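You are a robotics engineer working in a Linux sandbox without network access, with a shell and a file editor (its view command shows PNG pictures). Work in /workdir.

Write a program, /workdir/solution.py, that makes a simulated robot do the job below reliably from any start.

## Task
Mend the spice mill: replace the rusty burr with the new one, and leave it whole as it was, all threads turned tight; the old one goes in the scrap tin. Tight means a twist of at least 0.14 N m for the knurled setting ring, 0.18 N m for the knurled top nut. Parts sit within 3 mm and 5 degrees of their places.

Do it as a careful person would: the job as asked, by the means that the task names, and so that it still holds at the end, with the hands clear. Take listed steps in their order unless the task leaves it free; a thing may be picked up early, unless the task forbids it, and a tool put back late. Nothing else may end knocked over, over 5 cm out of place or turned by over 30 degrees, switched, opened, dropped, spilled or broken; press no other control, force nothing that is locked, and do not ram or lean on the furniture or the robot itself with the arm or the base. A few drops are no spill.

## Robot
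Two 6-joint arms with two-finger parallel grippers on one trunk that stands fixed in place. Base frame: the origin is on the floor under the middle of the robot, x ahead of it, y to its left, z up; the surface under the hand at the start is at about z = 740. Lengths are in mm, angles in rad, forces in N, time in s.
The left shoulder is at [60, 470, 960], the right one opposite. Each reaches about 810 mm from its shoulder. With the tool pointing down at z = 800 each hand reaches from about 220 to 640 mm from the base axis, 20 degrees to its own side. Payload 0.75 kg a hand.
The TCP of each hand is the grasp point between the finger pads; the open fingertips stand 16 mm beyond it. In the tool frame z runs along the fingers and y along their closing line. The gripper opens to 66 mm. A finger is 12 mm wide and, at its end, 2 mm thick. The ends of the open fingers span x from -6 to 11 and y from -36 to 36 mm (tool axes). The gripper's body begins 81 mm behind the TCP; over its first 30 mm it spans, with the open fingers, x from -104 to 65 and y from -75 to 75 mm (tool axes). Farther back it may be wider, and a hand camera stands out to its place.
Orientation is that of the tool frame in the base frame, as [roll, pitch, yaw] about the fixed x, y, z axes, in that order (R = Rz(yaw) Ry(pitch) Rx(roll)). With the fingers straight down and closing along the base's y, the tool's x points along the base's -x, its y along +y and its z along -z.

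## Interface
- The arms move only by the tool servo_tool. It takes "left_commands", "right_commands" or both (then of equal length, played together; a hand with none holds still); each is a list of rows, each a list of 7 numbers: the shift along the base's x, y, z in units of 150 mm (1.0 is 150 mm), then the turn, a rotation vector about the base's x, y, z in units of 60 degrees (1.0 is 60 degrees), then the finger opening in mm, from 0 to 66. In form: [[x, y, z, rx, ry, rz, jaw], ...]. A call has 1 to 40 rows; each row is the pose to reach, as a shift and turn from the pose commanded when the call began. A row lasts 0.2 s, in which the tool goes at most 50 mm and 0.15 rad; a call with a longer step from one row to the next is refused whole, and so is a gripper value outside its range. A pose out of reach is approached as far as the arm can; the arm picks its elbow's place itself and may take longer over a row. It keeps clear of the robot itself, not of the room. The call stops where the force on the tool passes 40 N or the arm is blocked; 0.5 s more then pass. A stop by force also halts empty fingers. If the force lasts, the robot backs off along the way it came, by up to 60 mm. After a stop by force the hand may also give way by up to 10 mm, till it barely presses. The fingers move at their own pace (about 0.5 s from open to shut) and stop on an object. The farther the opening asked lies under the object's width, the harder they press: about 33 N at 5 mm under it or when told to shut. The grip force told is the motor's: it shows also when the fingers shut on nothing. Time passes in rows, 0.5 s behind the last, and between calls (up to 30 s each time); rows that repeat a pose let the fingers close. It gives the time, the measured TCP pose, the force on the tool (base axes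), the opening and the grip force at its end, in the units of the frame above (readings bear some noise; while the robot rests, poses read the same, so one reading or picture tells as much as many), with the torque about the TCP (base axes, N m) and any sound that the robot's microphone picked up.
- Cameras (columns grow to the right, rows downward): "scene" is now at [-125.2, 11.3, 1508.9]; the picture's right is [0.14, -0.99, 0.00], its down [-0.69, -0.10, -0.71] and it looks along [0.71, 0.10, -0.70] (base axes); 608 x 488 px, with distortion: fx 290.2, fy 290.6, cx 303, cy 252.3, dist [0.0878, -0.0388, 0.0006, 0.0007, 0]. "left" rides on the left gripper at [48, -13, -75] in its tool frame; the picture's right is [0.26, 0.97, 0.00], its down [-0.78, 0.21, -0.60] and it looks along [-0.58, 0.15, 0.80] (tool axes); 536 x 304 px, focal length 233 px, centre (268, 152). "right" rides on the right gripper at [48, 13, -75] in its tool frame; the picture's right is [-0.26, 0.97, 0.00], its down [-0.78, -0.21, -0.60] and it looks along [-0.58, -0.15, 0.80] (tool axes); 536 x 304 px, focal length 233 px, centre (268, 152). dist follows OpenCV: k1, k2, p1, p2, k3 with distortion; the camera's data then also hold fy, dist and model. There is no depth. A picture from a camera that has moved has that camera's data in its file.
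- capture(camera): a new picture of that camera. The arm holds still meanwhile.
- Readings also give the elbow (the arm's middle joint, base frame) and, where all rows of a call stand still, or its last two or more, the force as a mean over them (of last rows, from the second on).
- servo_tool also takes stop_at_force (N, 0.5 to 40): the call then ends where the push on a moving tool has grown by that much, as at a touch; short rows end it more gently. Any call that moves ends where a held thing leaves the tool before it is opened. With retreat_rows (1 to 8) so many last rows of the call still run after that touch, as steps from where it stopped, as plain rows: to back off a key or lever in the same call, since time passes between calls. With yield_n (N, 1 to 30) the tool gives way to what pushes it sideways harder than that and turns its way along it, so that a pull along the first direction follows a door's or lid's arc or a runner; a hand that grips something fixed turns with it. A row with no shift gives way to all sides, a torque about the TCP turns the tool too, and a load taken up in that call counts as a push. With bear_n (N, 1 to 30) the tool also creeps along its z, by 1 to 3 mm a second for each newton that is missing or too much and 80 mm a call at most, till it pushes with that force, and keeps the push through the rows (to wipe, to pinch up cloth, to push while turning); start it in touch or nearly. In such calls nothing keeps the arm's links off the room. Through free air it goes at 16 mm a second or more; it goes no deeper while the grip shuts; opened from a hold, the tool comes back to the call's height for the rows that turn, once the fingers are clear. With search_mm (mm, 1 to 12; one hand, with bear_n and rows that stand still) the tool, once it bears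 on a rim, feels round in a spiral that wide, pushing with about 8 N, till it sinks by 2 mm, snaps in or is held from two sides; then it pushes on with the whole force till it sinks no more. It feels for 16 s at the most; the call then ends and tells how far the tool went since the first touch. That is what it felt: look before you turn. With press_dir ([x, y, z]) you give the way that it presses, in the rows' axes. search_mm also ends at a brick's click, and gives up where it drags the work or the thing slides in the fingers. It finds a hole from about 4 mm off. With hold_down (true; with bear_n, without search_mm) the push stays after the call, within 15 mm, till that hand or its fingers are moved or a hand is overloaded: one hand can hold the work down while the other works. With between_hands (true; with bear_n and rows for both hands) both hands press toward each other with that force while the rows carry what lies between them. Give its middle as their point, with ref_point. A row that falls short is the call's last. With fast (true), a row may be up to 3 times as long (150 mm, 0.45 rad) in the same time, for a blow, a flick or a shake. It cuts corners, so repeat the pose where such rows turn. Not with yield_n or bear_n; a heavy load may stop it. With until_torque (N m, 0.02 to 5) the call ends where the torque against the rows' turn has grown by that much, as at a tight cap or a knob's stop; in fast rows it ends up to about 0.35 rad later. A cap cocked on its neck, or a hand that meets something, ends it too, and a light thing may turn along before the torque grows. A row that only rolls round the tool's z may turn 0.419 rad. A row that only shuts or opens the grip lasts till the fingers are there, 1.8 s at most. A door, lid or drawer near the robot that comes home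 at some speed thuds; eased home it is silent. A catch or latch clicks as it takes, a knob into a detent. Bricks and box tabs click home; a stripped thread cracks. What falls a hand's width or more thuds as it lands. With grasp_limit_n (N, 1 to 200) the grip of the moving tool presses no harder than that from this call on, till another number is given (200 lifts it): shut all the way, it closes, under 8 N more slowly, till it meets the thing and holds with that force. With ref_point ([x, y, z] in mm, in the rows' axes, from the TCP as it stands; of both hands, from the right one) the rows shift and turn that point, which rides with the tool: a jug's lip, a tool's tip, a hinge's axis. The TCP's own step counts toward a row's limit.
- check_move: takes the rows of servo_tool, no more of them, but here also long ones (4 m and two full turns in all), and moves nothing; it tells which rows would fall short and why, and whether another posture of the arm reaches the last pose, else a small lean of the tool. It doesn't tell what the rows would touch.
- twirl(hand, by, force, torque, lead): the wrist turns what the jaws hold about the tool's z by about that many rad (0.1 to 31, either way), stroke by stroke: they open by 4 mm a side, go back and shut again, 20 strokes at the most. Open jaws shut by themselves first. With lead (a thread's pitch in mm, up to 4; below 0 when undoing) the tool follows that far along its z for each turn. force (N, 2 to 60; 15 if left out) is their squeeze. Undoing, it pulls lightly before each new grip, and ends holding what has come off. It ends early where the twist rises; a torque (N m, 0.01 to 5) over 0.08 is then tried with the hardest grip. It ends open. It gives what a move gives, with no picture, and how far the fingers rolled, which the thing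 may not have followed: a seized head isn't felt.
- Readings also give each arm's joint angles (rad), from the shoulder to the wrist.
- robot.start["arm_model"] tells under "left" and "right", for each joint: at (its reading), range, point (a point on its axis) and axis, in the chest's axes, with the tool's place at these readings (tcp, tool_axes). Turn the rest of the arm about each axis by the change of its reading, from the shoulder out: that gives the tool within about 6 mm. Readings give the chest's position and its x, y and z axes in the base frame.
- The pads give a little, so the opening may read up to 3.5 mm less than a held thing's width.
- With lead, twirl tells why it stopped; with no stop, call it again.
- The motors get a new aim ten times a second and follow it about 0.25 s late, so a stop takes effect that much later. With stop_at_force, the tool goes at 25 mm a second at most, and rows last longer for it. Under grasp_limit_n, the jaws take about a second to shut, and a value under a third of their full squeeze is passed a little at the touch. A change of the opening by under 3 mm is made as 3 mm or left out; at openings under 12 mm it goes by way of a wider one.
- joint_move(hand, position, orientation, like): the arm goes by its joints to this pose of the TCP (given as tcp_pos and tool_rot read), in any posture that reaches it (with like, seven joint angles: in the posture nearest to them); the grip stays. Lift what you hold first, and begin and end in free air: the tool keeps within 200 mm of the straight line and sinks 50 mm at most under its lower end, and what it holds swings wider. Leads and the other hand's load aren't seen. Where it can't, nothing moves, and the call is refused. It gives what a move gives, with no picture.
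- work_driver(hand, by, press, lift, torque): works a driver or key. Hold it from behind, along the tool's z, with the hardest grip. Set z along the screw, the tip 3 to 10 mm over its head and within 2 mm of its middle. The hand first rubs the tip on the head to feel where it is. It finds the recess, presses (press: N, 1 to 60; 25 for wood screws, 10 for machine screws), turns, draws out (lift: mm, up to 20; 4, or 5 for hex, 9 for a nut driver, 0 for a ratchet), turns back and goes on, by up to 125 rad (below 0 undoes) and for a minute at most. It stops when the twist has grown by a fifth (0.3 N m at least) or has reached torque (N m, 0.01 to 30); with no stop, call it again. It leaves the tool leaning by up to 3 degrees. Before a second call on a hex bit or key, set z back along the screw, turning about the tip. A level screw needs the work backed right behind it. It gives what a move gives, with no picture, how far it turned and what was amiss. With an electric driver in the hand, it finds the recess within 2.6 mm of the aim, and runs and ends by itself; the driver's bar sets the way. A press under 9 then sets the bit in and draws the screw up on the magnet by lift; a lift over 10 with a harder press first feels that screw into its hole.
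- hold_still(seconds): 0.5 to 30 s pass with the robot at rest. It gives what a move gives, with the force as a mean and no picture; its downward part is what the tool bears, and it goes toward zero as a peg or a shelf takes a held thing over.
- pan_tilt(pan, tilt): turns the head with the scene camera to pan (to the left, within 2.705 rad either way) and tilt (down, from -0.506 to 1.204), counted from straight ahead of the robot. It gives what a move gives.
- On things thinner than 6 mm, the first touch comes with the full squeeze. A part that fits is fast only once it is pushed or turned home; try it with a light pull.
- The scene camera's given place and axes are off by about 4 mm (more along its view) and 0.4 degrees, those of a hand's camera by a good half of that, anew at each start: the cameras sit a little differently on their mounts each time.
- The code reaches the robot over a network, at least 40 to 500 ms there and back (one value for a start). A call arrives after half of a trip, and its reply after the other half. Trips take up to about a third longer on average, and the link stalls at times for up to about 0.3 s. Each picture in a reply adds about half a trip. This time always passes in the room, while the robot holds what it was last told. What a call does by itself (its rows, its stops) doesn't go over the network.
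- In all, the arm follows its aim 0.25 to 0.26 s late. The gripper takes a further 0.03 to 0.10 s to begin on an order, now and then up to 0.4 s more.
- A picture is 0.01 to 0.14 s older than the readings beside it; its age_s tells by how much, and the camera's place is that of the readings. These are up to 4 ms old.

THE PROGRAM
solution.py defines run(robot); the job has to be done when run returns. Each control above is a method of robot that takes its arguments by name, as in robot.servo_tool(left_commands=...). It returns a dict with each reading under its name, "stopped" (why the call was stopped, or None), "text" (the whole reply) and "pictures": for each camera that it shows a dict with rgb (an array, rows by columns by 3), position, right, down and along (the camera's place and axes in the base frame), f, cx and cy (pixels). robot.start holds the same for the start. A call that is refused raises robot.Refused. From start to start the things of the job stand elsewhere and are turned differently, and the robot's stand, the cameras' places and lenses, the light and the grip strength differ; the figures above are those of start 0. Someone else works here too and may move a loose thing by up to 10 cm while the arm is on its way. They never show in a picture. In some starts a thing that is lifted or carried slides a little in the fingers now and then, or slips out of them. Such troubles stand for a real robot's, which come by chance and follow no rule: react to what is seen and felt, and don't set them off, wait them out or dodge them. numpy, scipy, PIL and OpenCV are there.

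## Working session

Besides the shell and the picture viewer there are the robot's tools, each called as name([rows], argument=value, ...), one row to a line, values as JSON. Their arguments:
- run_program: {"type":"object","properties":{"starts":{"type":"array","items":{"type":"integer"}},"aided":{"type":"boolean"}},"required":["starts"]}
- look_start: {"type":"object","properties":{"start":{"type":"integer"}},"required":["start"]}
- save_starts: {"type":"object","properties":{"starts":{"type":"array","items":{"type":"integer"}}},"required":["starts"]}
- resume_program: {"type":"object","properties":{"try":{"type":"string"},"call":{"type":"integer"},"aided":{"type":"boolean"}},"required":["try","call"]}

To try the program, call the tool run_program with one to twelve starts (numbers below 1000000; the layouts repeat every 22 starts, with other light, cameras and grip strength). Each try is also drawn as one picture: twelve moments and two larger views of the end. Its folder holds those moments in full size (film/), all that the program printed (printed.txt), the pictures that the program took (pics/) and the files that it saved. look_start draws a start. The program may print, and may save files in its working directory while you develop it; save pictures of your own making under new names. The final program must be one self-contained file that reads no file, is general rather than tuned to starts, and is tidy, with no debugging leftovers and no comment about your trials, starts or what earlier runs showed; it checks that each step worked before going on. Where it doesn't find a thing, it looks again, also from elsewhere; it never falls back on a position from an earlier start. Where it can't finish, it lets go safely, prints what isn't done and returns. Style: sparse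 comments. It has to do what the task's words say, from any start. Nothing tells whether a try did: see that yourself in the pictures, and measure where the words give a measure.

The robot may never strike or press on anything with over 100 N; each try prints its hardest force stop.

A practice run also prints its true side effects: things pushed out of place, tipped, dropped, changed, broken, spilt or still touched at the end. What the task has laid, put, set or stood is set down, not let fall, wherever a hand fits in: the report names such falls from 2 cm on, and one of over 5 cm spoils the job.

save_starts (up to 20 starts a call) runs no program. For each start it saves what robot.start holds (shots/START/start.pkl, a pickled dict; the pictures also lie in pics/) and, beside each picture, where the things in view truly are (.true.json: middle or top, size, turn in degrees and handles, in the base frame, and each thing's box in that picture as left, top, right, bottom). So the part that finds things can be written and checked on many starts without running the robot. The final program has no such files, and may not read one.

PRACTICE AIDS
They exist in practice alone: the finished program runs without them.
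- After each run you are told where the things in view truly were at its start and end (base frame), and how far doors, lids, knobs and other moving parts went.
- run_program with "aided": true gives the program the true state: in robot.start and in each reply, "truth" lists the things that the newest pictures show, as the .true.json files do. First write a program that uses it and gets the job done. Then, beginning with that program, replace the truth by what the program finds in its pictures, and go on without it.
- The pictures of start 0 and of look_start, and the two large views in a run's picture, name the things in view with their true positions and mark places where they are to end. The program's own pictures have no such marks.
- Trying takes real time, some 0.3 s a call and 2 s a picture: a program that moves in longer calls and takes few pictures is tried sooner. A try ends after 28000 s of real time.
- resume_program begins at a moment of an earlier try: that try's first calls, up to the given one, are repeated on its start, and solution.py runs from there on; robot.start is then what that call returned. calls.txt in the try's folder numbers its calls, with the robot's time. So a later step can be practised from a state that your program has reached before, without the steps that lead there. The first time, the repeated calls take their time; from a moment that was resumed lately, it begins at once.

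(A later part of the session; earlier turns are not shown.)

```bash
cd /workdir; cat src/bench.py
```

```text
from arm import *

FAR_LEAN = 0.4

# Views as lean, roll and the TCP's distance above the thing.
CLOSE_VIEWS = (0.1, -1.1, 55), (0.1, 1.1, 55)
ROUND_VIEWS = ((0.3, 0, 170), (0.25, 0, 70), (0.1, -1.4, 60), (0.1, -2.8, 60), (0.65, -1.0, 90), (0.65, 0.9, 90),
               (0.1, 2.4, 60), (0.1, 1.1, 55))


class Bench:
    """What is where, and the looks that tell."""

    def __init__(self, robot):
        self.link = Link(robot)
        self.left, self.right = Arm(self.link, 'left'), Arm(self.link, 'right')
        self.places, self.lettering = {}, None
        self.mounted = {part: upright(0, 0, part.seat) for part in (OLD_BURR, *ON_TOP)}

    # What is known

    @property
    def clamped(self):
        return NUT in self.mounted and self.mounted[NUT][2, 3] < NUT.seat + 0.5

    def looks(self, part):
        return DROOPING_CRANK if part is CRANK and not self.clamped else part.fitted or part.shape

    def model(self, thing, without=None):
        model = [(thing.shape, thing.at)]
        if thing is MILL:
            model += [(self.looks(part), T) for part, T in self.mounted.items() if part is not without]
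        if thing is TRAY and not self.as_it_lies(NEW_BURR):
            model.append((NEW_BURR.shape, upright(0, 0, FLOOR)))
        return model

    def as_it_lies(self, part):
        return next((thing for thing in part.family if thing in self.places), None)

    def lies_in(self, T, box, margin=0):
        return box in self.places and np.all(abs(apply(inv(self.places[box]), T[:3, 3])[:2]) < box.inside - margin)

    def note(self, thing, T):
        """Records that the thing rests under T, on the table or in the tray or the tin."""
        boxed = thing.width and (self.lies_in(T, TRAY) or self.lies_in(T, TIN))
        self.places.pop(self.as_it_lies(thing), None)
        self.places[thing] = upright(T[0, 3], T[1, 3], TABLE + FLOOR * bool(boxed), yaw_of(T))

    def around(self, thing=None):
        """The other things that stand on the table."""
        away = [thing, *self.mounted, *(arm.held for arm in self.link.arms)]
        return [other for other in self.places if not any(member in away for member in other.family)]

    def others(self, pic, thing, arm=None):
        """The rest of what is known to be near the camera's view, in its frame."""
        view = inv(pic.camera)
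        others = [entry for other in self.around(thing) for entry in placed(self.model(other), view @ self.places[other])]
        if arm and arm.held not in (None, thing):
            others += placed(self.model(arm.held), inv(arm.lens) @ arm.grip)
        return others

    def cloud(self, thing):
        return np.vstack([apply(T, shape.corners) for shape, T in placed(self.model(thing), self.places[thing])])

    def has_room(self, tools, thing=None, margin=12):
        """Whether the hand keeps off the table and the things in each of the tool's poses; the fingers may meet this one."""
        clouds = {other: self.cloud(other) for other in self.around()}
        points = np.vstack(list(clouds.values()))
        needs = np.vstack([np.tile((other is not thing, margin, margin), (len(X), 1)) for other, X in clouds.items()])
        corners = [corner for box in HAND[1:] for corner in product(*box.T)]
        for tool in tools:
            X = apply(inv(tool), points)[:, None]
            gaps = norm(np.maximum(np.maximum(HAND[:, 0] - X, X - HAND[:, 1]), 0), axis=2)
            if np.any(gaps < needs) or apply(tool, corners)[:, 2].min() < TABLE + 11:
                return False
        return True

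    # Getting about

    def rest(self, *arms):
        for arm in arms:
            goal = arm.stance(arm.points[0] * (1, 1, 0) + (280, 70, TABLE + 310))
            if norm(gap(arm.tool, arm.forward(goal))[:3]) > 30:
                arm.travel(goal)

    def use(self, arm):
        self.rest(*(other for other in self.link.arms if other is not arm))
        return arm

    def approach(self, arm, goal, thing, jaw):
        """Goes to a stance at the thing: just over its top if the way is short and free, else high up."""
        way = [arm.forward(q) for q in np.linspace(arm.q, goal, 12)]
        low = apart(way[0], way[-1]) < 130 and thing not in (MILL, *self.mounted) and self.has_room(way, thing)
        arm.travel(goal, TABLE + thing.height + 25 if low else TRANSIT, jaw)

    def view(self, arm, thing, place, lean, roll, distance):
        for far in distance + np.arange(0, 200, 20):
            goal = arm.stance(place[:3, 3] + (0, 0, thing.height), lean, roll, (12 - 0.48 * far, 0, far))
            if self.has_room([arm.forward(goal)], thing, 20):
                break
        self.approach(arm, goal, thing, None if arm.held else OPEN)
        return arm.look()

    # Finding things

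    def spot(self, pic, thing, T, radius, spread, reaches=(6, 4, 3, 2)):
        """The best fit of the thing near T, leaving out what the other things cover."""
        for other in self.around(thing):
            if other is not HANDOVER and not (thing.width and other in (TRAY, TIN)):
                pic.hide(apply(inv(pic.camera), self.cloud(other)))
        return best_fit(pic, self.model(thing), T, np.diag(spread) ** 2, radius, thing.period / 2,
                        self.others(pic, thing), reaches)

    def scene_search(self, thing):
        """Looks for the thing all over the table with the head's camera."""
        self.rest(self.left, self.right)
        found = [(0.45, None)]
        for pan, tilt in (0.05, 0.85), (-0.25, 0.8), (0.35, 0.8):
            self.link.call('pan_tilt', pan=pan, tilt=tilt)
            pic = self.link.capture('scene')
            fit = self.spot(pic, thing, upright(540, 60, TABLE), 400, (8, 8, .1, .001, .001, .3), (3, 2, 2))
            if fit:
                found.append((fit.likeness, pic.camera @ fit.pose))
                if fit.likeness > 0.6:
                    break
        _, T = max(found, key=lambda entry: entry[0])
        if T is None:
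            raise Trouble(f'the {thing.name} is not to be seen')
        self.note(thing, T)

    def recognise(self, arm, thing, place):
        """Looks closely at the place; records how the part lies there, if it does."""
        pics = [self.view(arm, thing, place, *view) for view in CLOSE_VIEWS]
        found = []
        for member in thing.family:
            fits = [self.spot(pic, member, place, 30, (4, 4, 2, .02, .02, .2)) for pic in pics]
            if all(fits):
                found.append((np.mean([fit.likeness for fit in fits]), member, pics[1].camera @ fits[1].pose))
        score, member, T = max(found, key=lambda entry: entry[0], default=(0, None, None))
        if score > 0.4:
            self.note(member, T)
        return score > 0.4

    def hand_search(self, arm, thing):
        """Looks round the thing's last known place with the hand's camera, and then farther off."""
        last = self.places[thing]
        tries = [(last, roll) for roll in np.array([0, 1, -1]) * (2.1 if last[0, 3] < 590 else 0.9)]
        tries += [(moved(last, 210 * np.cos(turn), 210 * np.sin(turn)), 0) for turn in np.arange(6) * np.pi / 3]
        for place, roll in tries[:9 if thing.width else 3]:
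            if place[0, 3] < 250 or arm.distance(place[:3, 3]) > 760:
                continue
            pic = self.view(arm, thing, place, 0.2, roll, 230 - thing.height / 2)
            fit = best_of(self.spot(pic, member, place, 150, (5, 5, 3, .02, .02, .2)) for member in thing.family)
            if fit and fit.likeness > 0.45:
                if len(thing.family) == 1:
                    return self.note(thing, pic.camera @ fit.pose)
                T = pic.camera @ fit.pose
                if self.recognise(arm, thing, upright(*T[:2, 3], TABLE)):
                    return
        self.scene_search(thing)

    # Measuring

    def sight(self, survey, thing, pic):
        T, spread = survey.expect(pic.q)
        radius, swing = 3 * np.sqrt(np.diag(spread)[[0, 5]]) + (2, 0)
        fit = best_fit(pic, self.model(thing), pic.camera @ T, 4 * spread, radius, min(swing, thing.period / 2),
                       self.others(pic, thing, survey.arm))
        return bool(fit and fit.likeness > 0.4 and survey.add(pic.q, fit))

    def glance(self, arm, thing, pic, drift=3.0, swing=0.03):
        """Corrects the thing's place from one picture; tells whether it was seen."""
        survey = Survey(arm, self.places[thing], drift, swing)
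        seen = self.sight(survey, thing, pic)
        self.note(thing, survey.place)
        return seen

    def locate(self, arm, thing, views, drift=6.0, swing=0.03):
        """Measures the thing's place from the views, searching for it if need be, and returns the pictures."""
        known = arm.errors, arm.doubt
        for searches_left in 2, 1, 0:
            survey = Survey(arm, self.places[thing], drift, swing)
            pics, spare = [], (len(views) - 2) // 3
            for view in views:
                pic = self.view(arm, thing, survey.place, *view)
                pics += [pic] * self.sight(survey, thing, pic)
                spare -= pic not in pics
                if spare < 0 and pic not in pics:
                    break
            else:
                self.note(thing, survey.place)
                for pic in pics:
                    pic.camera = arm.camera(pic.q, arm.errors)
                return pics
            arm.errors, arm.doubt = known
            if searches_left:
                self.hand_search(arm, thing)
                drift, swing = 10, 0.3
            if thing not in self.places:
                break
        raise Trouble(f'the {thing.name} could not be measured')

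    def measure(self, part, pics, heights, spread, yaws=(0,)):
        """The likeliest pose of a part on the spindle in the mill's frame, and its likeness."""
        results = []
        for height, yaw in product(heights, yaws):
            start, fits = upright(0, 0, height, yaw), []
            for pic in pics:
                mill = inv(pic.camera) @ self.places[MILL]
                fit = refine(pic, [(part.fitted or part.shape, HERE)], mill @ start, np.diag(spread) ** 2,
                             placed(self.model(MILL, without=part), mill))
                if fit:
                    fits.append(np.r_[fit.likeness, untwist(inv(mill @ start) @ fit.pose)])
            if fits:
                mean = np.mean(fits, 0)
                results.append((mean[0], start @ twist(mean[1:])))
        return max(results, key=lambda result: result[0], default=(0, HERE))

    def read_lettering(self):
        """Sees how the body is turned, by comparing the lettering round its waist with the first sight of it."""
        arm, mill = self.left, self.places[MILL]
        front = apply(mill, (0, -110, 140))
        arm.travel(arm.stance(front, 0.1, wrap(yaw_of(mill) + np.pi / 2 - arm.bearing(front))), jaw=OPEN)
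        pic = arm.look()
        fit = refine(pic, self.model(MILL), inv(pic.camera) @ mill, np.diag([3, 3, 2, 0.01, 0.01, 1e-4]) ** 2)
        if not fit:
            raise Trouble('the front of the mill is not to be seen')
        step, slack = 0.005, 140
        turn, z = np.meshgrid(np.arange(-1.6, 1.6, step), np.arange(35, 58))
        strip = pic.sample(pic.project(apply(fit.pose, np.dstack([37 * np.sin(turn), -37 * np.cos(turn), z]))))[..., 0]
        strip = strip - cv2.blur(strip, (61, 1))
        if self.lettering is None:
            self.lettering = strip[3:-3, slack:-slack]
        _, match, _, (column, _) = cv2.minMaxLoc(cv2.matchTemplate(strip, self.lettering, cv2.TM_CCOEFF_NORMED))
        if match > 0.5:
            turn = upright(0, 0, 0, (column - slack) * step)
            self.places[MILL] = mill @ turn
            self.mounted = {part: inv(turn) @ T for part, T in self.mounted.items()}

    def inspect(self):
        """Measures where the mill is, and how its body, its hopper and its crank are turned."""
        pics = self.locate(self.use(self.left), MILL, CLOSE_VIEWS, drift=3)
        for part, swing in [(HOPPER, 1.56)] * (HOPPER in self.mounted) + [(CRANK, 0.48)] * self.clamped:
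            _, T = self.measure(part, pics, [part.seat], (0.3, 0.3, 0.5, 0.005, 0.005, 0.08), np.arange(-swing, swing, 0.12))
            self.mounted[part] = upright(0, 0, part.seat, yaw_of(T))
        self.read_lettering()
        return pics

    def check_grip(self, arm, pic):
        """Sees how the held part sits in the fingers; tells whether that is nearly as it was gripped."""
        part, before, axes = arm.held, arm.grip, block_diag(arm.grip[:3, :3], arm.grip[:3, :3])
        sway = 0.1 if part is CRANK else 0.02
        spread = axes.T @ np.diag([1, 0.3, 0.7, 0.01, sway, 0.1 * bool(part.period) + 0.001]) ** 2 @ axes
        shape = part.fitted if part.fitted and apart(arm.tool, self.places[MILL]) < 40 else part.shape
        starts = [moved(before, dx, 0, dz) for dx, dz in ((0, 0), (-3, 0), (3, 0), (0, 4), (0, 8))]
        starts += [turned(before, before[:3, :3] @ (0, -droop, 0), (0, 0, 10)) for droop in (0.25, 0.5) if part is CRANK]
        best = 0.3, before
        for start in starts:
            fit = refine(pic, [(shape, HERE)], inv(arm.lens) @ start, spread, self.others(pic, part, arm), (4, 3, 2))
            if fit:
                score = fit.likeness - 0.03 * norm(gap(before, arm.lens @ fit.pose) * (1, 1, 1, 5, 5, 0))
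                best = max(best, (score, arm.lens @ fit.pose), key=lambda entry: entry[0])
        arm.grip = best[1]
        return norm(gap(before, arm.grip)[:3]) < 7 and norm(gap(before, arm.grip)[3:5]) < 0.2

    def free_spots(self, part, arms, yaw=0.0, room_wanted=65):
        """Places on the bare table that the arms reach, near the mill first; yaw counts from the first arm's bearing."""
        middles, room = bare_table(self.link.capture('scene'))
        yaws = yaw + arms[0].bearing(middles.T)
        feet = middles - part.middle * np.c_[np.cos(yaws), np.sin(yaws), 0 * yaws]
        for other in self.around(part):
            room = np.minimum(room, norm(middles - apply(self.places[other], (other.middle, 0, 0)), axis=1) - other.radius)
        to_mill = norm(feet - self.places[MILL][:3, 3], axis=1)
        cost = to_mill + 3 * np.maximum(part.radius + room_wanted - room, 0) + 10 * np.maximum(part.berth - to_mill, 0)
        for arm in arms:
            farthest = 545 + 290 * (FAR_LEAN if arm is self.right else part.lean)
            cost += 10 * abs(arm.distance(feet) - np.clip(arm.distance(feet), 320, farthest))
        cost[(room < part.radius + 25) | (middles[:, 0] < 275 + part.radius)] = np.inf
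        while cost.min() < 900:
            best = cost.argmin()
            yield upright(*feet[best], yaws[best])
            cost[norm(feet - feet[best], axis=1) < 30] = np.inf
        raise Trouble(f'there is no room for the {part.name}')
```

```bash
cd /workdir; cat src/job.py
```

```text
from bench import *

STROKE, TIGHT, ATTEMPTS = 2.7, 0.27, 8
PINCH, BACK_OFF = np.array([4, 0, 11]), pose((0, 0, -55))


class Job(Bench):
    def __init__(self, robot):
        super().__init__(robot)
        self.done, self.lost, self.refits = set(), [], Counter()

    def steps(self):
        """Each step, as a method with its arguments, and what it is for."""
        return {(self.overview,): 'find the mill and the tin',
                (self.find_spare,): 'find the new burr',
                (self.measure_mill,): 'measure the mill',
                **{(self.take_off, part): f'take off the {part.name}' for part in (*ON_TOP[::-1], OLD_BURR)},
                (self.scrap,): 'put the rusty burr in the scrap tin',
                (self.fetch,): 'fetch the new burr',
                **{(self.put_on, part): f'fit the {part.name}' for part in (NEW_BURR, *ON_TOP)},
                (self.straighten,): 'set the crank straight'}

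    def overview(self):
        self.scene_search(MILL)
        self.scene_search(TIN)

    def find_spare(self):
        arm = self.right
        arm.forget()
        self.places.pop(self.as_it_lies(NEW_BURR), None)
        self.scene_search(TRAY)
        self.locate(arm, TRAY, ROUND_VIEWS, swing=0.15)
        self.note(NEW_BURR, self.places[TRAY])
        self.locate(arm, NEW_BURR, CLOSE_VIEWS)
        self.touch(arm, self.places[NEW_BURR][:3, 3], OPEN)

    def measure_mill(self):
        arm = self.use(self.left)
        arm.forget()
        self.locate(arm, MILL, ROUND_VIEWS, swing=1.1)
        self.places[HANDOVER] = next(self.free_spots(OLD_BURR, self.link.arms))
        self.touch(arm, self.on_mill(MILL.height)[:3, 3], 0)
        self.locate(arm, MILL, CLOSE_VIEWS, drift=3)
        self.read_lettering()

    def touch(self, arm, point, jaw):
        """Touches a surface of known height with the fingertips, to learn how far they are from the camera."""
        tip = np.array([4, 0, FINGERTIP])
        above = arm.stance(point + (0, 0, 14), 0, 0, tip)
        arm.travel(above, point[2] + 50, jaw)
        arm.settle(above, tip, across=1.5, along=4)
        if not arm.lower(arm.raised(above, -12), 18) or abs(apply(arm.tool, tip)[2] - point[2]) > 11:
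            raise Trouble('the fingertips did not touch where they should')
        arm.learn_height(tip, point[2])
        arm.go(arm.raised(above, 35), 80, OPEN)

    # Gripping and letting go

    def rolls_for(self, arm, part, *places):
        """The wrist's rolls for gripping a part at the first place and holding it at the others, best first."""
        if not part.period:
            return [STROKE * bool(part.pitch), 1.4, 0, -1.4, -STROKE]
        rolls = [[wrap(yaw_of(T) + flip - arm.bearing(T[:3, 3])) for T in places] for flip in (0, np.pi)]
        return [first for first, *_ in sorted(rolls, key=lambda some: np.abs(some).max())]

    def gripping(self, arm, part, place, roll, lean=None):
        pads = (1 if part.pitch else 2.5, 0, 10)
        return arm.stance(apply(place, (0, 0, part.grip - 10)), part.lean if lean is None else lean, roll, pads)

    def holding(self, arm, place, roll=None):
        """The stance that holds the part upright at the place, turned like it unless it is round or a roll is given."""
        mouth, held = (0, 0, arm.held.bore), arm.tool @ arm.grip
        if roll is None:
            turn = yaw_of(place) - arm.bearing(place[:3, 3]) - yaw_of(held) + arm.bearing(held[:3, 3])
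            roll = wrap(arm.q[5] + turn * bool(arm.held.period))
        return arm.stance(apply(place, mouth), arm.lean, roll, apply(arm.grip, mouth))

    def shut_on(self, arm, part, place, goal):
        """Grips the part, trying higher if the fingers meet something wider and lower if they miss it."""
        arm.go(goal, 30)
        for _ in range(3):
            arm.settle(goal, (0, 0, 10))
            if norm(gap(arm.tool, arm.forward(goal))[:3]) > 7:
                raise Trouble(f'the fingers did not get round the {part.name}')
            if part not in self.mounted and part.grip < FINGERTIP + 5:  # a low part is taken with the tips on the table
                touched = arm.lower(arm.raised(goal, -3), 11)
                floor = apply(arm.tool, (4, 0, FINGERTIP))[2] - place[2, 3]
                if not touched or floor > 7:
                    raise Trouble(f'the fingertips did not meet the table at the {part.name}')
                place = moved(place, dz=floor)
            arm.relax(jaw=0)
            excess = arm.reading('opening') - part.width
            if abs(excess) < 3:
                return arm.hold(part, place, arm.lean_of(goal))
            arm.relax(part.width + SLACK)
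            goal = arm.raised(goal, 3 * np.sign(excess))
        raise Trouble(f'the fingers missed the {part.name}')

    def grasp(self, arm, part, place, roll, lean=None):
        goal = self.gripping(arm, part, place, roll, lean)
        self.approach(arm, arm.raised(goal, 6), part, part.width + SLACK)
        self.shut_on(arm, part, place, goal)

    def handy(self, arm, part, lean):
        """The roll with which the arm can take the part as it stands, or None."""
        for roll in self.rolls_for(arm, part, self.places[part], self.places[MILL]) if part in self.places else ():
            with suppress(Trouble):
                goal = self.gripping(arm, part, self.places[part], roll, lean)
                if arm.lean_of(goal) < 2.5 * lean + 0.03 and self.has_room([arm.forward(goal)], part):
                    return roll

    def pick(self, arm, part, lean):
        for _ in range(5):
            if self.handy(arm, part, lean) is None:
                self.shift(self.as_it_lies(part), arm)
                continue
            roll = self.handy(arm, part, lean)
            self.locate(self.use(arm), part, ((0.1, roll, 200), (0.1, roll, 45)), drift=8, swing=0.08)
            roll = self.handy(arm, part, lean)
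            if roll is not None:
                self.grasp(arm, part, self.places[part], roll, lean)
                return arm.rise()
        raise Trouble(f'the {part.name} lies badly')

    def set_down(self, arm, place):
        part = arm.held
        arm.travel(self.holding(arm, moved(place, dz=22)))
        self.check_grip(arm, arm.look())
        if not arm.lower(self.holding(arm, moved(place, dz=-2)), 16) or abs(self.height(arm) + TABLE - place[2, 3]) > 10:
            raise Trouble(f'the {part.name} did not come to rest where it should')
        self.note(part, arm.tool @ arm.grip)
        arm.let_go()
        self.locate(arm, part, ((arm.lean, arm.q[5], 45),), drift=3, swing=0.05)

    def lay_aside(self, arm):
        part, T = arm.held, arm.tool @ arm.grip
        arms = [arm]
        if part in (OLD_BURR, NEW_BURR):
            self.places.pop(HANDOVER, None)
            arms = self.link.arms
        spots = self.free_spots(part, arms, yaw_of(T) - arm.bearing(T[:3, 3]))
        self.set_down(arm, next(spot for spot in spots if self.has_room([arm.forward(self.holding(arm, spot))], margin=20)))

    # Parts that lie badly

    def pinches(self, arm, thing, point, yaws):
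        """The ways to pinch at the point with a level closing line, as yaw, pitch and the tool's pose."""
        for yaw, pitch in product(yaws, np.linspace(-0.9, 0.9, 19)):
            tool = upright(*point, yaw) @ pose(R=rot((0, pitch, 0)) @ DOWN) @ pose(-PINCH)
            way = [tool] + [moved(tool @ BACK_OFF, dz=dz) for dz in (0, 50, 100, 150)]
            if self.has_room(way, thing) and all(arm.reach(T) is not None for T in way[:2]):
                yield yaw, pitch, tool

    def plan_shift(self, arm, thing, arms):
        """The tool's poses for taking the part and for putting it down in the open, tipped toward upright if it can be."""
        place, plans = self.places[thing], []
        turns = np.arange(0, 6, np.pi if 0 < thing.tipped < np.pi else np.pi / 6)
        takes = list(self.pinches(arm, thing, apply(place, thing.waist), yaw_of(place) + turns))
        for spot in islice(self.free_spots(thing, arms, room_wanted=120), 4 * bool(takes)):
            puts = list(self.pinches(arm, thing, apply(spot, (0, 0, 12)), yaw_of(spot) + np.array([0.5, -0.5]) * np.pi))
            for (yaw, first, take), (_, last, put), member in product(takes, puts, thing.family):
                tipped = abs(wrap(np.copysign(thing.tipped, np.cos(yaw - yaw_of(place))) + last - first))
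                miss = abs(tipped - member.tipped)
                if miss < (0.15 if member.tipped else 0.55):
                    plans.append((5 * member.tipped + 3 * miss + abs(first) + abs(last) - len(puts) / 20, take, put))
        if not plans:
            raise Trouble(f'the hand cannot get at the {thing.name}')
        return min(plans, key=lambda plan: plan[0])[1:]

    def shift(self, thing, taker):
        """Moves a part to where the taker can get at it, and turns it toward upright."""
        waist = apply(self.places[thing], thing.waist)
        arm = min(self.link.arms, key=lambda arm: arm.distance(waist) + 120 * (arm is not taker))
        self.rest(*self.link.arms)
        take, put = self.plan_shift(arm, thing, [arm, taker])
        arm.travel(arm.reach(take @ BACK_OFF), jaw=thing.width + SLACK + 4)
        self.glance(arm, thing, arm.look(), drift=5)
        take = moved(take, *(apply(self.places[thing], thing.waist) - waist))
        goal = arm.inverse(take, arm.q)
        arm.go(goal, 40)
        arm.settle(goal, PINCH)
        arm.relax(jaw=0)
        if arm.reading('opening') > 12:
            arm.hold(thing, self.places[thing], None)
        else:
            arm.relax(thing.width + SLACK)
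        arm.go(arm.inverse(take @ BACK_OFF, arm.q), 80)
        if arm.held:
            goal = arm.raised(arm.reach(put), 32)
            arm.travel(goal)
            arm.lower(goal, 50)
            self.note(thing, arm.tool @ pose(PINCH))
            arm.let_go()
            arm.go(arm.inverse(arm.tool @ BACK_OFF, arm.q), 80)
        self.hand_search(arm, thing)

    # Taking the mill apart

    def on_mill(self, height):
        return moved(self.places[MILL], dz=height)

    def height(self, arm):
        return (arm.tool @ arm.grip)[2, 3] - TABLE

    def grasp_on_mill(self, part, roll):
        self.grasp(self.left, part, self.places[MILL] @ self.mounted[part], roll)

    def regrip(self, part, roll):
        """Lets go, rolls back clear of the mill, sees whether that has slid, and grips again."""
        arm = self.left
        arm.let_go()
        arm.go(arm.raised(arm.q, 12), 60)
        arm.roll(roll)
        self.glance(arm, MILL, arm.look())
        place = self.places[MILL] @ self.mounted[part]
        self.shut_on(arm, part, place, self.gripping(arm, part, place, roll))

    def wound(self, part, angle):
        """Records that the part was turned on its thread by this angle; tells whether it is at the top."""
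        top = part.seat + part.thread
        height = np.clip(self.mounted[part][2, 3] + part.pitch * angle / 2 / np.pi, part.seat, top)
        self.mounted[part] = upright(0, 0, height)
        return height == top

    def comes_loose(self):
        """Pulls lightly at the held part, and lets up if it stays."""
        arm = self.left
        z = arm.tool[2, 3]
        for pull in 7, 11:
            arm.go(arm.raised(arm.q, z + pull - arm.tool[2, 3]), 20)
            if arm.tool[2, 3] > z + 4:
                return True
            if arm.reading('ft_force')[2] < -6:
                break
        arm.relax()
        return False

    def unscrew(self, part):
        self.grasp_on_mill(part, -STROKE)
        for _ in range(16):
            self.left.roll(STROKE)
            if self.wound(part, 2 * STROKE) and self.comes_loose():
                return
            self.regrip(part, -STROKE)
        raise Trouble(f'the {part.name} does not come loose')

    def lift_off(self):
        arm = self.left
        arm.go(self.holding(arm, self.on_mill(TIP - arm.held.bore + 10), arm.q[5]), 70)
        del self.mounted[arm.held]
        arm.rise()

    def take_off(self, lowest):
        """Takes the part off the mill, after whatever is above it."""
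        for part in [part for part in reversed(self.mounted) if part.seat >= lowest.seat]:
            self.done.discard((self.put_on, part))
            self.inspect()
            if part.pitch:
                self.unscrew(part)
            else:
                self.grasp_on_mill(part, self.rolls_for(self.left, part, self.places[MILL] @ self.mounted[part])[0])
            self.lift_off()
            self.lay_aside(self.left)

    # The burrs

    def is_scrapped(self):
        return self.lies_in(self.places[self.as_it_lies(OLD_BURR)], TIN, 10)

    def scrap(self):
        arm = self.right
        self.scene_search(TIN)
        self.locate(arm, TIN, ((FAR_LEAN, 0, 190), (FAR_LEAN, 0, 90)), drift=10, swing=0.15)
        if not self.is_scrapped():
            self.pick(arm, OLD_BURR, arm.lean_of(self.gripping(arm, OLD_BURR, self.places[TIN], 0, FAR_LEAN)))
            self.set_down(arm, moved(self.places[TIN], dz=FLOOR))
            self.locate(arm, TIN, ((FAR_LEAN, 0, 90),), drift=4, swing=0.05)
        if not self.is_scrapped():
            raise Trouble('the rusty burr is not in the tin')

    def fetch(self):
        if self.handy(self.left, NEW_BURR, NEW_BURR.lean) is None or self.lies_in(self.places[NEW_BURR], TRAY):
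            self.locate(self.use(self.right), TRAY, ((0.25, 0, 170),), drift=6, swing=0.05)
            self.pick(self.right, NEW_BURR, FAR_LEAN)
            self.lay_aside(self.right)
        self.inspect()

    # Putting the mill together

    def over_spindle(self, height):
        return self.holding(self.left, self.on_mill(height), STROKE if self.left.held.pitch else None)

    def line_up(self, part):
        """Brings the held part's bore just over the spindle's tip."""
        arm, entry = self.left, TIP - part.bore
        arm.travel(self.over_spindle(entry + 30))
        pic = arm.look()
        if not self.check_grip(arm, pic):
            raise Trouble(f'the {part.name} has slid in the fingers')
        if not self.glance(arm, MILL, pic, drift=2, swing=0.004):
            self.locate(arm, MILL, CLOSE_VIEWS, drift=3)
            arm.travel(self.over_spindle(entry + 30))
        arm.go(self.over_spindle(entry + 6), 60)
        arm.settle(self.over_spindle(entry + 6), apply(arm.grip, (0, 0, part.bore)), across=0.8, along=2.5)

    def feel(self):
        """Lets the arm feel for the hole; tells whether the part sank."""
        arm, before = self.left, self.height(self.left)
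        arm.send([arm.aim] * 3, bear_n=6, search_mm=4, press_dir=[0, 0, -1])
        return self.height(arm) < before - 1.5

    def slide_down(self, part):
        """Lowers the part past the spindle's steps, till it is pressed lightly on its seat or its thread."""
        arm, rest = self.left, part.seat + part.thread
        self.mounted[part] = upright(0, 0, rest)
        past = [step - part.bore - 7 for step in (TIP, SHOULDER, FLATS) if step - part.bore - 7 > rest]
        for height in past + [rest - 3, rest - 6, rest - 9, rest - 9]:
            if height < self.height(arm) and arm.meets(self.over_spindle(height), 20 if height > 100 else 40):
                if self.height(arm) < rest + 2:
                    return
                if not self.feel():
                    break
        if abs(self.height(arm) - rest) > 4.5:
            raise Trouble(f'the {part.name} does not go down the spindle')
        arm.lower(arm.raised(arm.q, -4), 8)

    def catch_thread(self, part):
        arm = self.left
        for _ in range(2):
            arm.roll(-STROKE, 0.3)
            if not self.comes_loose():
                return self.wound(part, -2 * STROKE)
            arm.roll(STROKE)
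            arm.lower(self.over_spindle(part.seat + part.thread), 8)
            self.feel()
            arm.lower(arm.raised(arm.q, -4), 8)
        raise Trouble(f'the {part.name} does not catch its thread')

    def tighten(self, part, friction):
        """Turns on in small steps till the twist is well over what is asked, but not so far that the mill spins."""
        arm, twists = self.left, np.zeros(1)
        while len(twists) < 12 and twists[-2:].mean() < TIGHT and sum(twists > 0.11) < 5:
            arm.roll(arm.aim[5] - 0.11)
            twists = np.r_[twists, arm.reading('torque')[2] - friction]
        return np.sort(twists)[-2:].mean() > part.torque + 0.03

    def screw_down(self, part):
        arm, free, stopped, tight = self.left, [], False, False
        for _ in range(24):
            if arm.q[5] < -1.5:
                self.regrip(part, STROKE)
            before = arm.q[5]
            if stopped:
                stopped, tight = False, self.tighten(part, np.clip(np.mean(free or [0.07]), 0.04, 0.1))
            elif arm.roll(-STROKE, 0.3, until_torque=0.1):
                free.append(float(arm.reading('torque')[2]))
            else:
                stopped = True
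            self.wound(part, arm.q[5] - before)
            if tight and self.mounted[part][2, 3] > part.seat + 2.5:
                raise Trouble(f'the {part.name} jams on its thread')
            if tight:
                self.mounted[part] = upright(0, 0, part.seat)
                return
        raise Trouble(f'the {part.name} does not get tight')

    def refit(self, part, fault):
        """Has the part fitted again, though not over and over."""
        self.refits[part] += 1
        if self.refits[part] < 3:
            self.done.discard((self.put_on, part))
            raise Trouble(f'the {part.name} {fault}')
        print(f'The {part.name} {fault}.')

    def put_on(self, part):
        arm = self.left
        self.take_off(part)
        self.pick(arm, part, part.lean)
        self.line_up(part)
        self.slide_down(part)
        if part.pitch:
            self.catch_thread(part)
            self.screw_down(part)
        arm.let_go()
        pics = self.inspect()
        if part in (HOPPER, RING, NUT):
            likeness, T = self.measure(part, pics, (part.seat, part.seat + 7), (0.5, 0.5, 4, 0.02, 0.02, 0.05))
            if likeness < 0.3 or T[2, 3] > part.seat + 5.5:
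                self.refit(part, 'does not seem to be seated')
        if part in (HOPPER, RING) and abs(yaw_of(self.mounted[HOPPER])) > 0.07:
            self.refit(HOPPER, 'seems to be turned')

    def straighten(self):
        """The nut drags the crank round by its play: eases the nut, sets the crank right and tightens the nut again."""
        arm, aim = self.left, 0.0
        for _ in range(3):
            self.inspect()
            turn = yaw_of(self.mounted[CRANK])
            if abs(turn) < 0.06 and self.mounted[NUT][2, 3] == NUT.seat:
                return
            aim = np.clip(aim - 0.3 * turn, -0.07, 0.07)
            self.grasp_on_mill(NUT, 0)
            self.wound(NUT, 1.4)
            arm.roll(1.4)
            arm.let_go()
            knob = self.on_mill(CRANK.seat) @ upright(0, 0, 0, aim) @ pose((-80, 0, 24))
            goal = arm.stance(knob[:3, 3], 0, self.rolls_for(arm, CRANK, knob)[0], (2.5, 0, 10))
            arm.travel(goal, jaw=56)
            arm.settle(goal, (0, 0, 10))
            arm.relax(jaw=0)
            arm.relax(jaw=56)
            self.grasp_on_mill(NUT, STROKE)
            self.screw_down(NUT)
            arm.let_go()
        raise Trouble('the crank stays askew')

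    # When a step fails

    def find(self, arm, part):
        """Looks for a part that fell: on the spindle if it fell near it, else on the table."""
        thing = self.as_it_lies(part)
        if arm is self.left and apart(self.places[thing], self.places[MILL]) < 60:
            pics = [self.view(arm, MILL, self.places[MILL], *view) for view in CLOSE_VIEWS]
            heights = [h for h in (FLATS - part.bore, SHOULDER - part.bore) if h > part.seat + part.thread]
            likeness, T = self.measure(part, pics, heights + [part.seat + part.thread], (0.5, 0.5, 4, 0.05, 0.05, 0.1))
            if likeness > 0.4:
                self.mounted[part] = upright(0, 0, T[2, 3], yaw_of(T))
                return
        self.hand_search(arm, thing)

    def free_hand(self, arm):
        """Sets down what the hand holds, or leaves it on the mill, and goes up."""
        part = arm.held
        if part and (arm.has_dropped() or arm.lean is None):
            if not arm.has_dropped():
                arm.lower(arm.q, 250)
            self.mounted.pop(part, None)
            self.note(part, arm.tool @ arm.grip)
            self.lost.append((arm, part.family[0]))
        elif part and (part not in self.mounted or self.comes_loose()):
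            if part in self.mounted:
                self.lift_off()
            self.lay_aside(arm)
        arm.let_go()
        arm.rise()

    def recover(self):
        for arm in self.link.arms:
            self.free_hand(arm)
        while self.lost:
            self.find(*self.lost[-1])
            self.lost.pop()

    def attempt(self, step, name, after_failure):
        try:
            if after_failure:
                self.recover()
            step[0](*step[1:])
        except Exception as trouble:
            print(f'Trying to {name}: {trouble}.')
            return False
        self.done.add(step)
        return True

    def withdraw(self):
        for arm in self.link.arms:
            with suppress(Exception):
                self.free_hand(arm)
            with suppress(Exception):
                if arm.held and not arm.has_dropped():
                    arm.lower(arm.q, 250)
                arm.let_go()
                self.rest(arm)

    def work(self):
        steps, failures, worked = self.steps(), Counter(), True
        while (left := [step for step in steps if step not in self.done]) and failures[left[0]] < ATTEMPTS:
            worked = self.attempt(left[0], steps[left[0]], not worked)
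            failures[left[0]] += not worked
        self.withdraw()
        print('Not done: ' + '; '.join(steps[step] for step in left) + '.' if left else 'The mill is mended.')


def run(robot):
    Job(robot).work()
```

```bash
cd /workdir/src; cat devtail.py; cat _smoke.py; cat _t9.py; cat lg.sh; cat vf.py vp.py; cat devkit.py
```

```text
# ---------------- dev tail ----------------
import pickle, time, io, traceback, os, sys
np.set_printoptions(precision=2, suppress=True, linewidth=200)
RESUME = None
LOUD = ('PRINT', 'FOUND', 'ERROR')
_print = print
STOP = None
THINGS = {t.name: t for t in list(globals().values()) if isinstance(t, Thing)}
def nm(t): return t.name + '*' * t.family.index(t)
TRUE = {'mill': 'spice mill body', 'tray': 'spare part tray', 'scrap tin': 'scrap tin', 'rusty burr': 'rusty burr', 'new burr': 'new burr',
        'hopper': 'mill hopper', 'setting ring': 'knurled setting ring', 'crank': 'mill crank', 'top nut': 'knurled top nut'}
class D:
    n = 0; truth = {}; fits = []; log = None; job = None; t0 = time.time(); depth = 0
def say(*a):
    line = ' '.join(map(str, ('#%d %.0fs' % (D.n, D.job.link.last['time'] if D.job else 0), *a)))
    print(line, file=D.out, flush=True); print('  *', line, file=D.log)
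    if any(k in line for k in LOUD): _print(line[:200])
def tr(thing):
    t = D.truth.get(TRUE.get(thing.name))
    if not t: return ''
    n, t = t
    c = t.get('centre') or t.get('top')
    return 'TRUE#%d %s foot %s yaw %s tilt %s' % (n, c[:2], t.get('foot_top_z', [0])[0], t['yaw'], t.get('tilt'))
def fmt(T): return '[%.1f %.1f %.1f] yaw %.1f tilt %.1f' % (*T[:3, 3], np.degrees(yaw_of(T)), np.degrees(tilt_of(T)))
CLASSES = {c.__name__: c for c in list(globals().values()) if isinstance(c, type) and c.__module__ == Thing.__module__}
class P(pickle.Pickler):
    def persistent_id(s, o):
        if isinstance(o, Thing): return ('thing', o.name, o.family.index(o))
        if isinstance(o, type) and o.__name__ in CLASSES and CLASSES[o.__name__] is o: return ('class', o.__name__)
        if o is getattr(D, 'robot', D): return ('robot', '')
class U(pickle.Unpickler):
    def persistent_load(s, k): return {'thing': k[0] == 'thing' and THINGS[k[1]].family[k[2]], 'class': CLASSES.get(k[1]), 'robot': getattr(D, 'robot', None)}[k[0]]
def snap(tag):
    last = D.job.link.last
    D.job.link.last = {k: v for k, v in last.items() if k != 'pictures'}
    for a in D.job.link.arms: getattr(a, 'reply', {}).pop('pictures', None)
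    done, D.job.done = D.job.done, [i for i, s in enumerate(D.job.steps()) if s in D.job.done]
    with open('snap_%04d_%s.pkl' % (D.n, tag), 'wb') as f: P(f).dump((D.n, D.job))
    D.job.done = done
    D.job.link.last = last
def wrap_method(cls, name, after=None, before=None):
    if not hasattr(cls, name): return
    inner = getattr(cls, name)
    def outer(self, *a, **k):
        if before: before(self, *a, **k)
        r = inner(self, *a, **k)
        if after: after(self, r, *a, **k)
        return r
    setattr(cls, name, outer)
def after_call(self, r, name, **kw):
    D.n += 1
    for t in r.get('truth', []) if name == 'capture' else []: D.truth[t['name']] = (D.n, t)
    L = self.last
    rows = kw.get('left_commands') or kw.get('right_commands') or []
    side = 'right' if 'right_commands' in kw or kw.get('hand') == 'right' or kw.get('camera') == 'right' else 'left'
    arm = [a for a in self.arms if a.side == side]
    opts = {k: v for k, v in kw.items() if 'commands' not in k and k not in ('position', 'orientation', 'like')}
    extra = [l for l in r['text'].split('\n') if l and name != 'capture' and not any(l.startswith(k) for k in ('time', 'left_', 'right_', 'chest', 'head pan', 'left joints allow', 'right joints allow'))]
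    if arm:
        a = arm[0]
        print(D.n, '%.1f' % L['time'], name[:5], side[0], len(rows), opts or '', 'p', a.tool[:3, 3].round(1), 'j6 %.2f' % a.q[5], 'F', a.reading('ft_force'), 'Tz', a.reading('torque')[2], 'o', a.reading('opening'), *extra, file=D.log, flush=True)
    for l in extra:
        if any(k in l.lower() for k in ('sound', 'left the tool', 'thud', 'crack', 'blocked', 'force on', 'reach')): say('>', l[:200])
wrap_method(Link, 'call', after_call)
def after_look(self, pic): pic.n = D.n
wrap_method(Arm, 'look', after_look)
_refine = refine
def after_scene(self, r, thing): say('scene', thing.name, fmt(self.places[thing]), tr(thing))
wrap_method(Bench, 'scene_search', after_scene)
wrap_method(Bench, 'hand_search', lambda self, r, arm, thing: say('hand search', nm(self.as_it_lies(thing)), fmt(self.places[self.as_it_lies(thing)]), tr(thing)))
def yaws():
    y = lambda k: D.truth.get(TRUE[k], (0, {'yaw': np.nan}))[1]['yaw']
    return 'rel ' + ' '.join('%s %.0f' % (k[-5:], (y(k) - y('mill') + 180) % 360 - 180) for k in ('hopper', 'setting ring', 'crank', 'top nut') if THINGS[k] in D.job.mounted)
wrap_method(Bench, 'locate', lambda self, r, arm, thing, *a, **k: say('located', thing.name, fmt(self.places[thing]), tr(thing), yaws() if thing is MILL else ''))
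_best = best_fit
def best_fit(pic, model, T, spread, radius, swing, others=(), *a, **k):
    t0 = time.process_time(); fit = _best(pic, model, T, spread, radius, swing, others, *a, **k)
    D.fits.append((D.n, pic.camera, None if not fit else (fit.pose, fit.likeness), [(s.bands, s.boxes, at) for s, at in model], [(s.bands, s.boxes, at) for s, at in others]))
    print('    fit', 'r %.0f swing %.2f cpu %.1f' % (radius, swing, time.process_time() - t0), fit and ('like %.2f share %.2f n %d' % (fit.likeness, fit.share, fit.count), fmt(pic.camera @ fit.pose)), file=D.log, flush=True)
    D.fit = fit
    return fit
def after_sight(self, r, survey, thing, pic):
    if survey.arm.held and r: say('held sight', thing.name, 'like %.2f' % D.fit.likeness, fmt(survey.place))
    if not r: say('NOT sighted', thing.name, D.fit and 'like %.2f' % D.fit.likeness)
    print('    sight', r, 'misfit %.1f' % survey.misfit, file=D.log)
wrap_method(Bench, 'sight', after_sight)
def before_grip(self, arm, pic, *a, **k):
    D.grip = arm.grip.copy(); tones, pic.tones = pic.tones, None
    self.pic = pic; snap('grip'); del self.pic; pic.tones = tones
wrap_method(Bench, 'check_grip', lambda self, r, arm, *a, **k: say('grip', arm.held and arm.held.name, 'shift', arm.grip[:3, 3] - D.grip[:3, 3], 'turn', np.degrees(gap(D.grip, arm.grip)[3:]), 'now', fmt(arm.tool @ arm.grip), arm.held and tr(arm.held)), before_grip)
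wrap_method(Bench, 'measure', lambda self, r, part, *a, **k: say('measure', part.name, 'like %.2f' % r[0], fmt(r[1]), tr(part)))
wrap_method(Job, 'set_down', None, lambda self, arm, place: say('spot', arm.held.name, fmt(place)))
wrap_method(Bench, 'inspect', lambda self, r: say('inspected', fmt(self.places[MILL]), ' '.join('%s %.1f' % (p.name, np.degrees(yaw_of(T))) for p, T in self.mounted.items() if p.period), 'match %.2f' % D.match, tr(MILL), yaws()))
class CV:
    def __getattr__(s, k): return getattr(_cv2, k)
    def minMaxLoc(s, m): r = _cv2.minMaxLoc(m); D.match = r[1]; return r
_cv2, cv2 = cv2, CV()
wrap_method(Bench, 'recognise', lambda self, r, arm, thing, place: say('recognise', r, nm(self.as_it_lies(thing)), tr(thing)))
wrap_method(Job, 'plan_shift', lambda self, r, arm, thing, arms: say('FOUND shift', arm.side, nm(thing), 'take', r[0][:3, 3].round(), r[0][:3, 2], 'put', r[1][:3, 3].round(), r[1][:3, 2]))
wrap_method(Job, 'shut_on', lambda self, r, arm, part, place, goal: print('    shut miss', gap(arm.tool, arm.forward(goal))[:3], file=D.log))
wrap_method(Job, 'slide_down', lambda self, r, part: say('slid down', part.name, 'height error %.1f' % (self.height(self.left) - part.seat - part.thread), 'F', self.left.reading('ft_force')))
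wrap_method(Job, 'feel', lambda self, r: say('feel', r, 'height %.1f' % self.height(self.left)), lambda self: say('blocked at %.1f' % self.height(self.left)))
wrap_method(Job, 'screw_down', lambda self, r, part: say('screwed', part.name, 'left %.1f' % (self.mounted[part][2, 3] - part.seat)))
wrap_method(Job, 'find', lambda self, r, arm, part: say('FOUND', part.name, 'on mill' if part in self.mounted else 'on table', tr(part)), None)
def print(*a, **k):
    if k or not D.job: return _print(*a, **k)
    say('PRINT', *a)
    if sys.exc_info()[0]: traceback.print_exc(file=D.log)
    if len(D.job.link.last) and 'Trying' in a[0]: snap('fail%02d' % D.step)
wrap_method(Job, 'tighten', lambda self, r, part, *a: say('tighten', part.name, r, a))
wrap_method(Job, 'comes_loose', lambda self, r, *a: say('loose', r))
def before_learn(self, tip, z): D.e = self.errors.copy(); say('touch', self.side, 'error %.1f' % (apply(self.tool, tip)[2] - z), 'F', self.reading('ft_force'), 'lag %.1f' % (self.tool[2, 3] - self.forward(self.aim - SAG * self.load(self.q))[2, 3]))
wrap_method(Arm, 'learn_height', lambda self, r, tip, z: say('   mount', self.errors[12:15], 'was', D.e[12:15]), before_learn)
D.moves = []
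def before_send(self, aims, *a, **k): D.before = (self.q.copy(), self.aim.copy(), SAG)
def after_send(self, r, aims, jaw=None, **k):
    D.moves.append(dict(n=D.n, side=self.side, q0=D.before[0], aim0=D.before[1], sag=D.before[2], aims=np.array(aims), q=self.q.copy(), load=self.load(self.q), by=sys._getframe(2).f_code.co_name,
                        free=sys._getframe(2).f_locals.get('free'), qr=self.reading('joint angles')[JOINTS] * self.signs, read=self.read, t=self.link.last['time'], text=self.reply['text'], held=self.held and self.held.name, opts=k, F=self.reading('ft_force'), jaw=jaw))
wrap_method(Arm, 'send', after_send, before_send)
_attempt = Job.attempt
def attempt(self, step, name, after_failure):
    D.step = i = list(self.steps()).index(step)
    if STOP is not None and i >= STOP: raise SystemExit
    if D.refail: after_failure, D.refail = True, False
    if not after_failure: snap('step%02d' % i)
    say('== step', i, name, 'wall %.0f' % (time.time() - D.t0))
    return _attempt(self, step, name, after_failure)
Job.attempt = attempt
def run(robot):
    D.robot, D.log, D.out, D.refail = robot, open('log.txt', 'w'), open('out.txt', 'w'), False
    try:
        if RESUME:
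            D.n, D.job = U(open(RESUME, 'rb')).load(); D.step = int(RESUME[-6:-4]); D.refail = 'fail' in RESUME
            D.job.done = {s for i, s in enumerate(D.job.steps()) if i in D.job.done}
        else:
            D.job = Job(robot)
        D.job.work()
    except SystemExit:
        pass
    except Exception:
        traceback.print_exc(file=D.out); say('ERROR', traceback.format_exc().strip().split('\n')[-1])
    say('end, wall %.0f' % (time.time() - D.t0))
    pickle.dump(D.fits, open('fits.pkl', 'wb')); pickle.dump(D.moves, open('moves.pkl', 'wb'))
import pickle,sys,os,importlib.util
os.makedirs('/workdir/tmp/smoke',exist_ok=True); os.chdir('/workdir/tmp/smoke')
spec=importlib.util.spec_from_file_location('solution','/workdir/solution.py'); m=importlib.util.module_from_spec(spec); spec.loader.exec_module(m)
class R:
    class Refused(Exception): pass
    start=pickle.load(open('/workdir/shots/1/start.pkl','rb'))
    def servo_tool(s,**k): return dict(s.start,stopped=None,text='')
    joint_move=capture=pan_tilt=hold_still=servo_tool
m.run(R())
from vf import *
from bench import *
class R:
    class Refused(Exception): pass
for s in range(22):
    R.start=pickle.load(open(f'/workdir/shots/{s}/start.pkl','rb')); b=Bench(R); pic=Picture(R.start['pictures']['scene']); T=truth0(s); out=[]
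    for th,name in ((MILL,'spice mill body'),(TRAY,'spare part tray'),(TIN,'scrap tin')):
        t0=time.time()
        fit=best_fit(pic,b.model(th),upright(540,60,TABLE),np.diag([8,8,.1,.001,.001,.3])**2,400,th.period/2,b.others(pic,th),(3,2,2))
        P=pic.camera@fit.pose; t=T.get(name); c=t and (t.get('centre') or t.get('top'))
        if fit.likeness>0.5: b.places[th]=upright(P[0,3],P[1,3],TABLE,yaw_of(P))
        out.append('%s %.2f d %3.0f dyaw %4.0f %.1fs'%(th.name,fit.likeness,norm(P[:2,3]-c[:2]) if t else -1,np.degrees(wrap(yaw_of(P)-np.radians(t['yaw']),th.period)) if t else 0,time.time()-t0))
    print(s,' | '.join(out))
run='/workdir/runs/020_start5'
F={n:(cam,fit) for n,cam,fit,m,o in pickle.load(open(run+'/fits.pkl','rb'))}
p=load_pic(run,34); p.camera=F[34][0]; t0=time.time()
fit=best_fit(p,b.model(MILL),upright(422,101,740,1),np.diag([30,30,20,.05,.05,1])**2,99,np.pi); P=p.camera@fit.pose; print(fit.likeness,P[:3,3],np.degrees(yaw_of(P)),time.time()-t0)
#!/bin/bash
# lg.sh run from to
awk -v a=$2 -v b=$3 '/^[0-9]+ /{n=$1} n>=a && n<=b' /workdir/runs/$1*/log.txt | grep -v -E '^    (fit|sight)|captu' | sed -E "s/servo //; s/  */ /g; s/\[ /[/g; s/; the commanded pose is now the measured one//; s/stopped in row ([0-9]+) \((left|right) hand\)/STOP\1/; s/the (left|right) tool went since the first touch/went/; s/\{'bear_n[^}]*\}/SEARCH/; s/\{'until_torque[^}]*\}/UT/; s/joint . 0 \{'hand': '[a-z]*'\}/anchor/; s/ tilt 0.0//; s/stops so far[^N]*N//; s/it sank and bears again, or is held from two sides/sank/" | cut -c1-${4:-190}
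import sys,os
from devkit import *
def load_pic(run,n):
    calls=[int(l.split()[0]) for l in open(run+'/calls.txt') if 'capture' in l]
    files=sorted(glob.glob(run+'/pics/*.png'),key=lambda f:int(os.path.basename(f).split('_')[0]))
    f=files[calls.index(n)-len(calls)]
    d=json.load(open(f[:-4]+'.json')); d['rgb']=cv2.imread(f)[...,::-1].copy()
    return Picture(d)
def shp(b,x):
    s=Shape(); s.bands,s.boxes=b,x; return s
if __name__=='__main__':
    run=glob.glob('/workdir/runs/%s*'%sys.argv[1])[0]; lo,hi=int(sys.argv[2]),int(sys.argv[3]); half=int(sys.argv[4]) if len(sys.argv)>4 else 100
    ims=[]
    for n,cam,fit,model,others in pickle.load(open(run+'/fits.pkl','rb')):
        if not lo<=n<=hi: continue
        pic=load_pic(run,n); model=[(shp(b,x),at) for b,x,at in model]; others=[(shp(b,x),at) for b,x,at in others]
        if fit:
            uv=outline(pic,model,fit[0],others)[1]
            ims.append(label(crop(pic,[uv],uv.mean(0) if len(uv) else pic.centre,half,max(1,int(round(200/half))),flip=False),'%d %.2f'%(n,fit[1])))
        else: ims.append(label(crop(pic,[],pic.centre,half,max(1,int(round(200/half))),flip=False),'%d none'%n))
    grid(ims,min(4,len(ims)))
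from vf import *
run=glob.glob('/workdir/runs/%s*'%sys.argv[1])[0]
ims=[]
for n in map(int,sys.argv[2:]):
    p=load_pic(run,n)
    ims.append(label(np.ascontiguousarray(show(p.rgb,S=2)[::-1,::-1][:, 200:880] if p.size[0]==536 else show(p.rgb,S=2)[300:908,270:950]),str(n)))
grid(ims,min(3,len(ims)))
import sys,glob,json,pickle,time
sys.path.insert(0,'/workdir/src')
from things import *
np.set_printoptions(precision=2,suppress=True,linewidth=180)
def show(rgb,ptsets=(),S=3,g=0.7):
    im=cv2.resize((255*(rgb[...,::-1]/255.)**g).astype(np.uint8),None,fx=S,fy=S,interpolation=cv2.INTER_CUBIC)
    cols=[(0,255,0),(255,0,255),(255,255,0),(0,0,255),(0,255,255),(255,128,0)]
    for i,P in enumerate(ptsets):
        for u in P:
            if np.all(np.abs(u)<5000): cv2.circle(im,(int((u[0]+.5)*S),int((u[1]+.5)*S)),1,cols[i%6],-1)
    return im
def crop(pic,ptsets,centre,half=100,S=4,g=0.7,flip=True):
    im=show(pic.rgb,ptsets,S,g); im=np.pad(im,((half*S,half*S),(half*S,half*S),(0,0)))
    c=(np.clip(centre,0,pic.size-1).astype(int)+half)*S
    im=im[c[1]-half*S:c[1]+half*S,c[0]-half*S:c[0]+half*S]
    return np.ascontiguousarray(im[::-1,::-1] if flip else im)
def grid(ims,cols,out='/workdir/tmp/m.png'):
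    ims=list(ims); h=max(i.shape[0] for i in ims); w=max(i.shape[1] for i in ims)
    ims=[np.pad(i,((0,h-i.shape[0]),(0,w-i.shape[1]),(0,0))) for i in ims]
    while len(ims)%cols: ims.append(ims[0]*0)
    cv2.imwrite(out,np.vstack([np.hstack(ims[i:i+cols]) for i in range(0,len(ims),cols)]))
def label(im,t):
    im=np.ascontiguousarray(im); cv2.putText(im,t,(4,14),0,0.5,(0,0,0),3); cv2.putText(im,t,(4,14),0,0.5,(0,255,255)); return im
def truth0(s):
    T={}
    for c in ['scene','left','right']:
        for th in json.load(open(f'/workdir/shots/{s%22}/pics/000_{c}.true.json'))['things']: T[th['name']]=th
    return T
```

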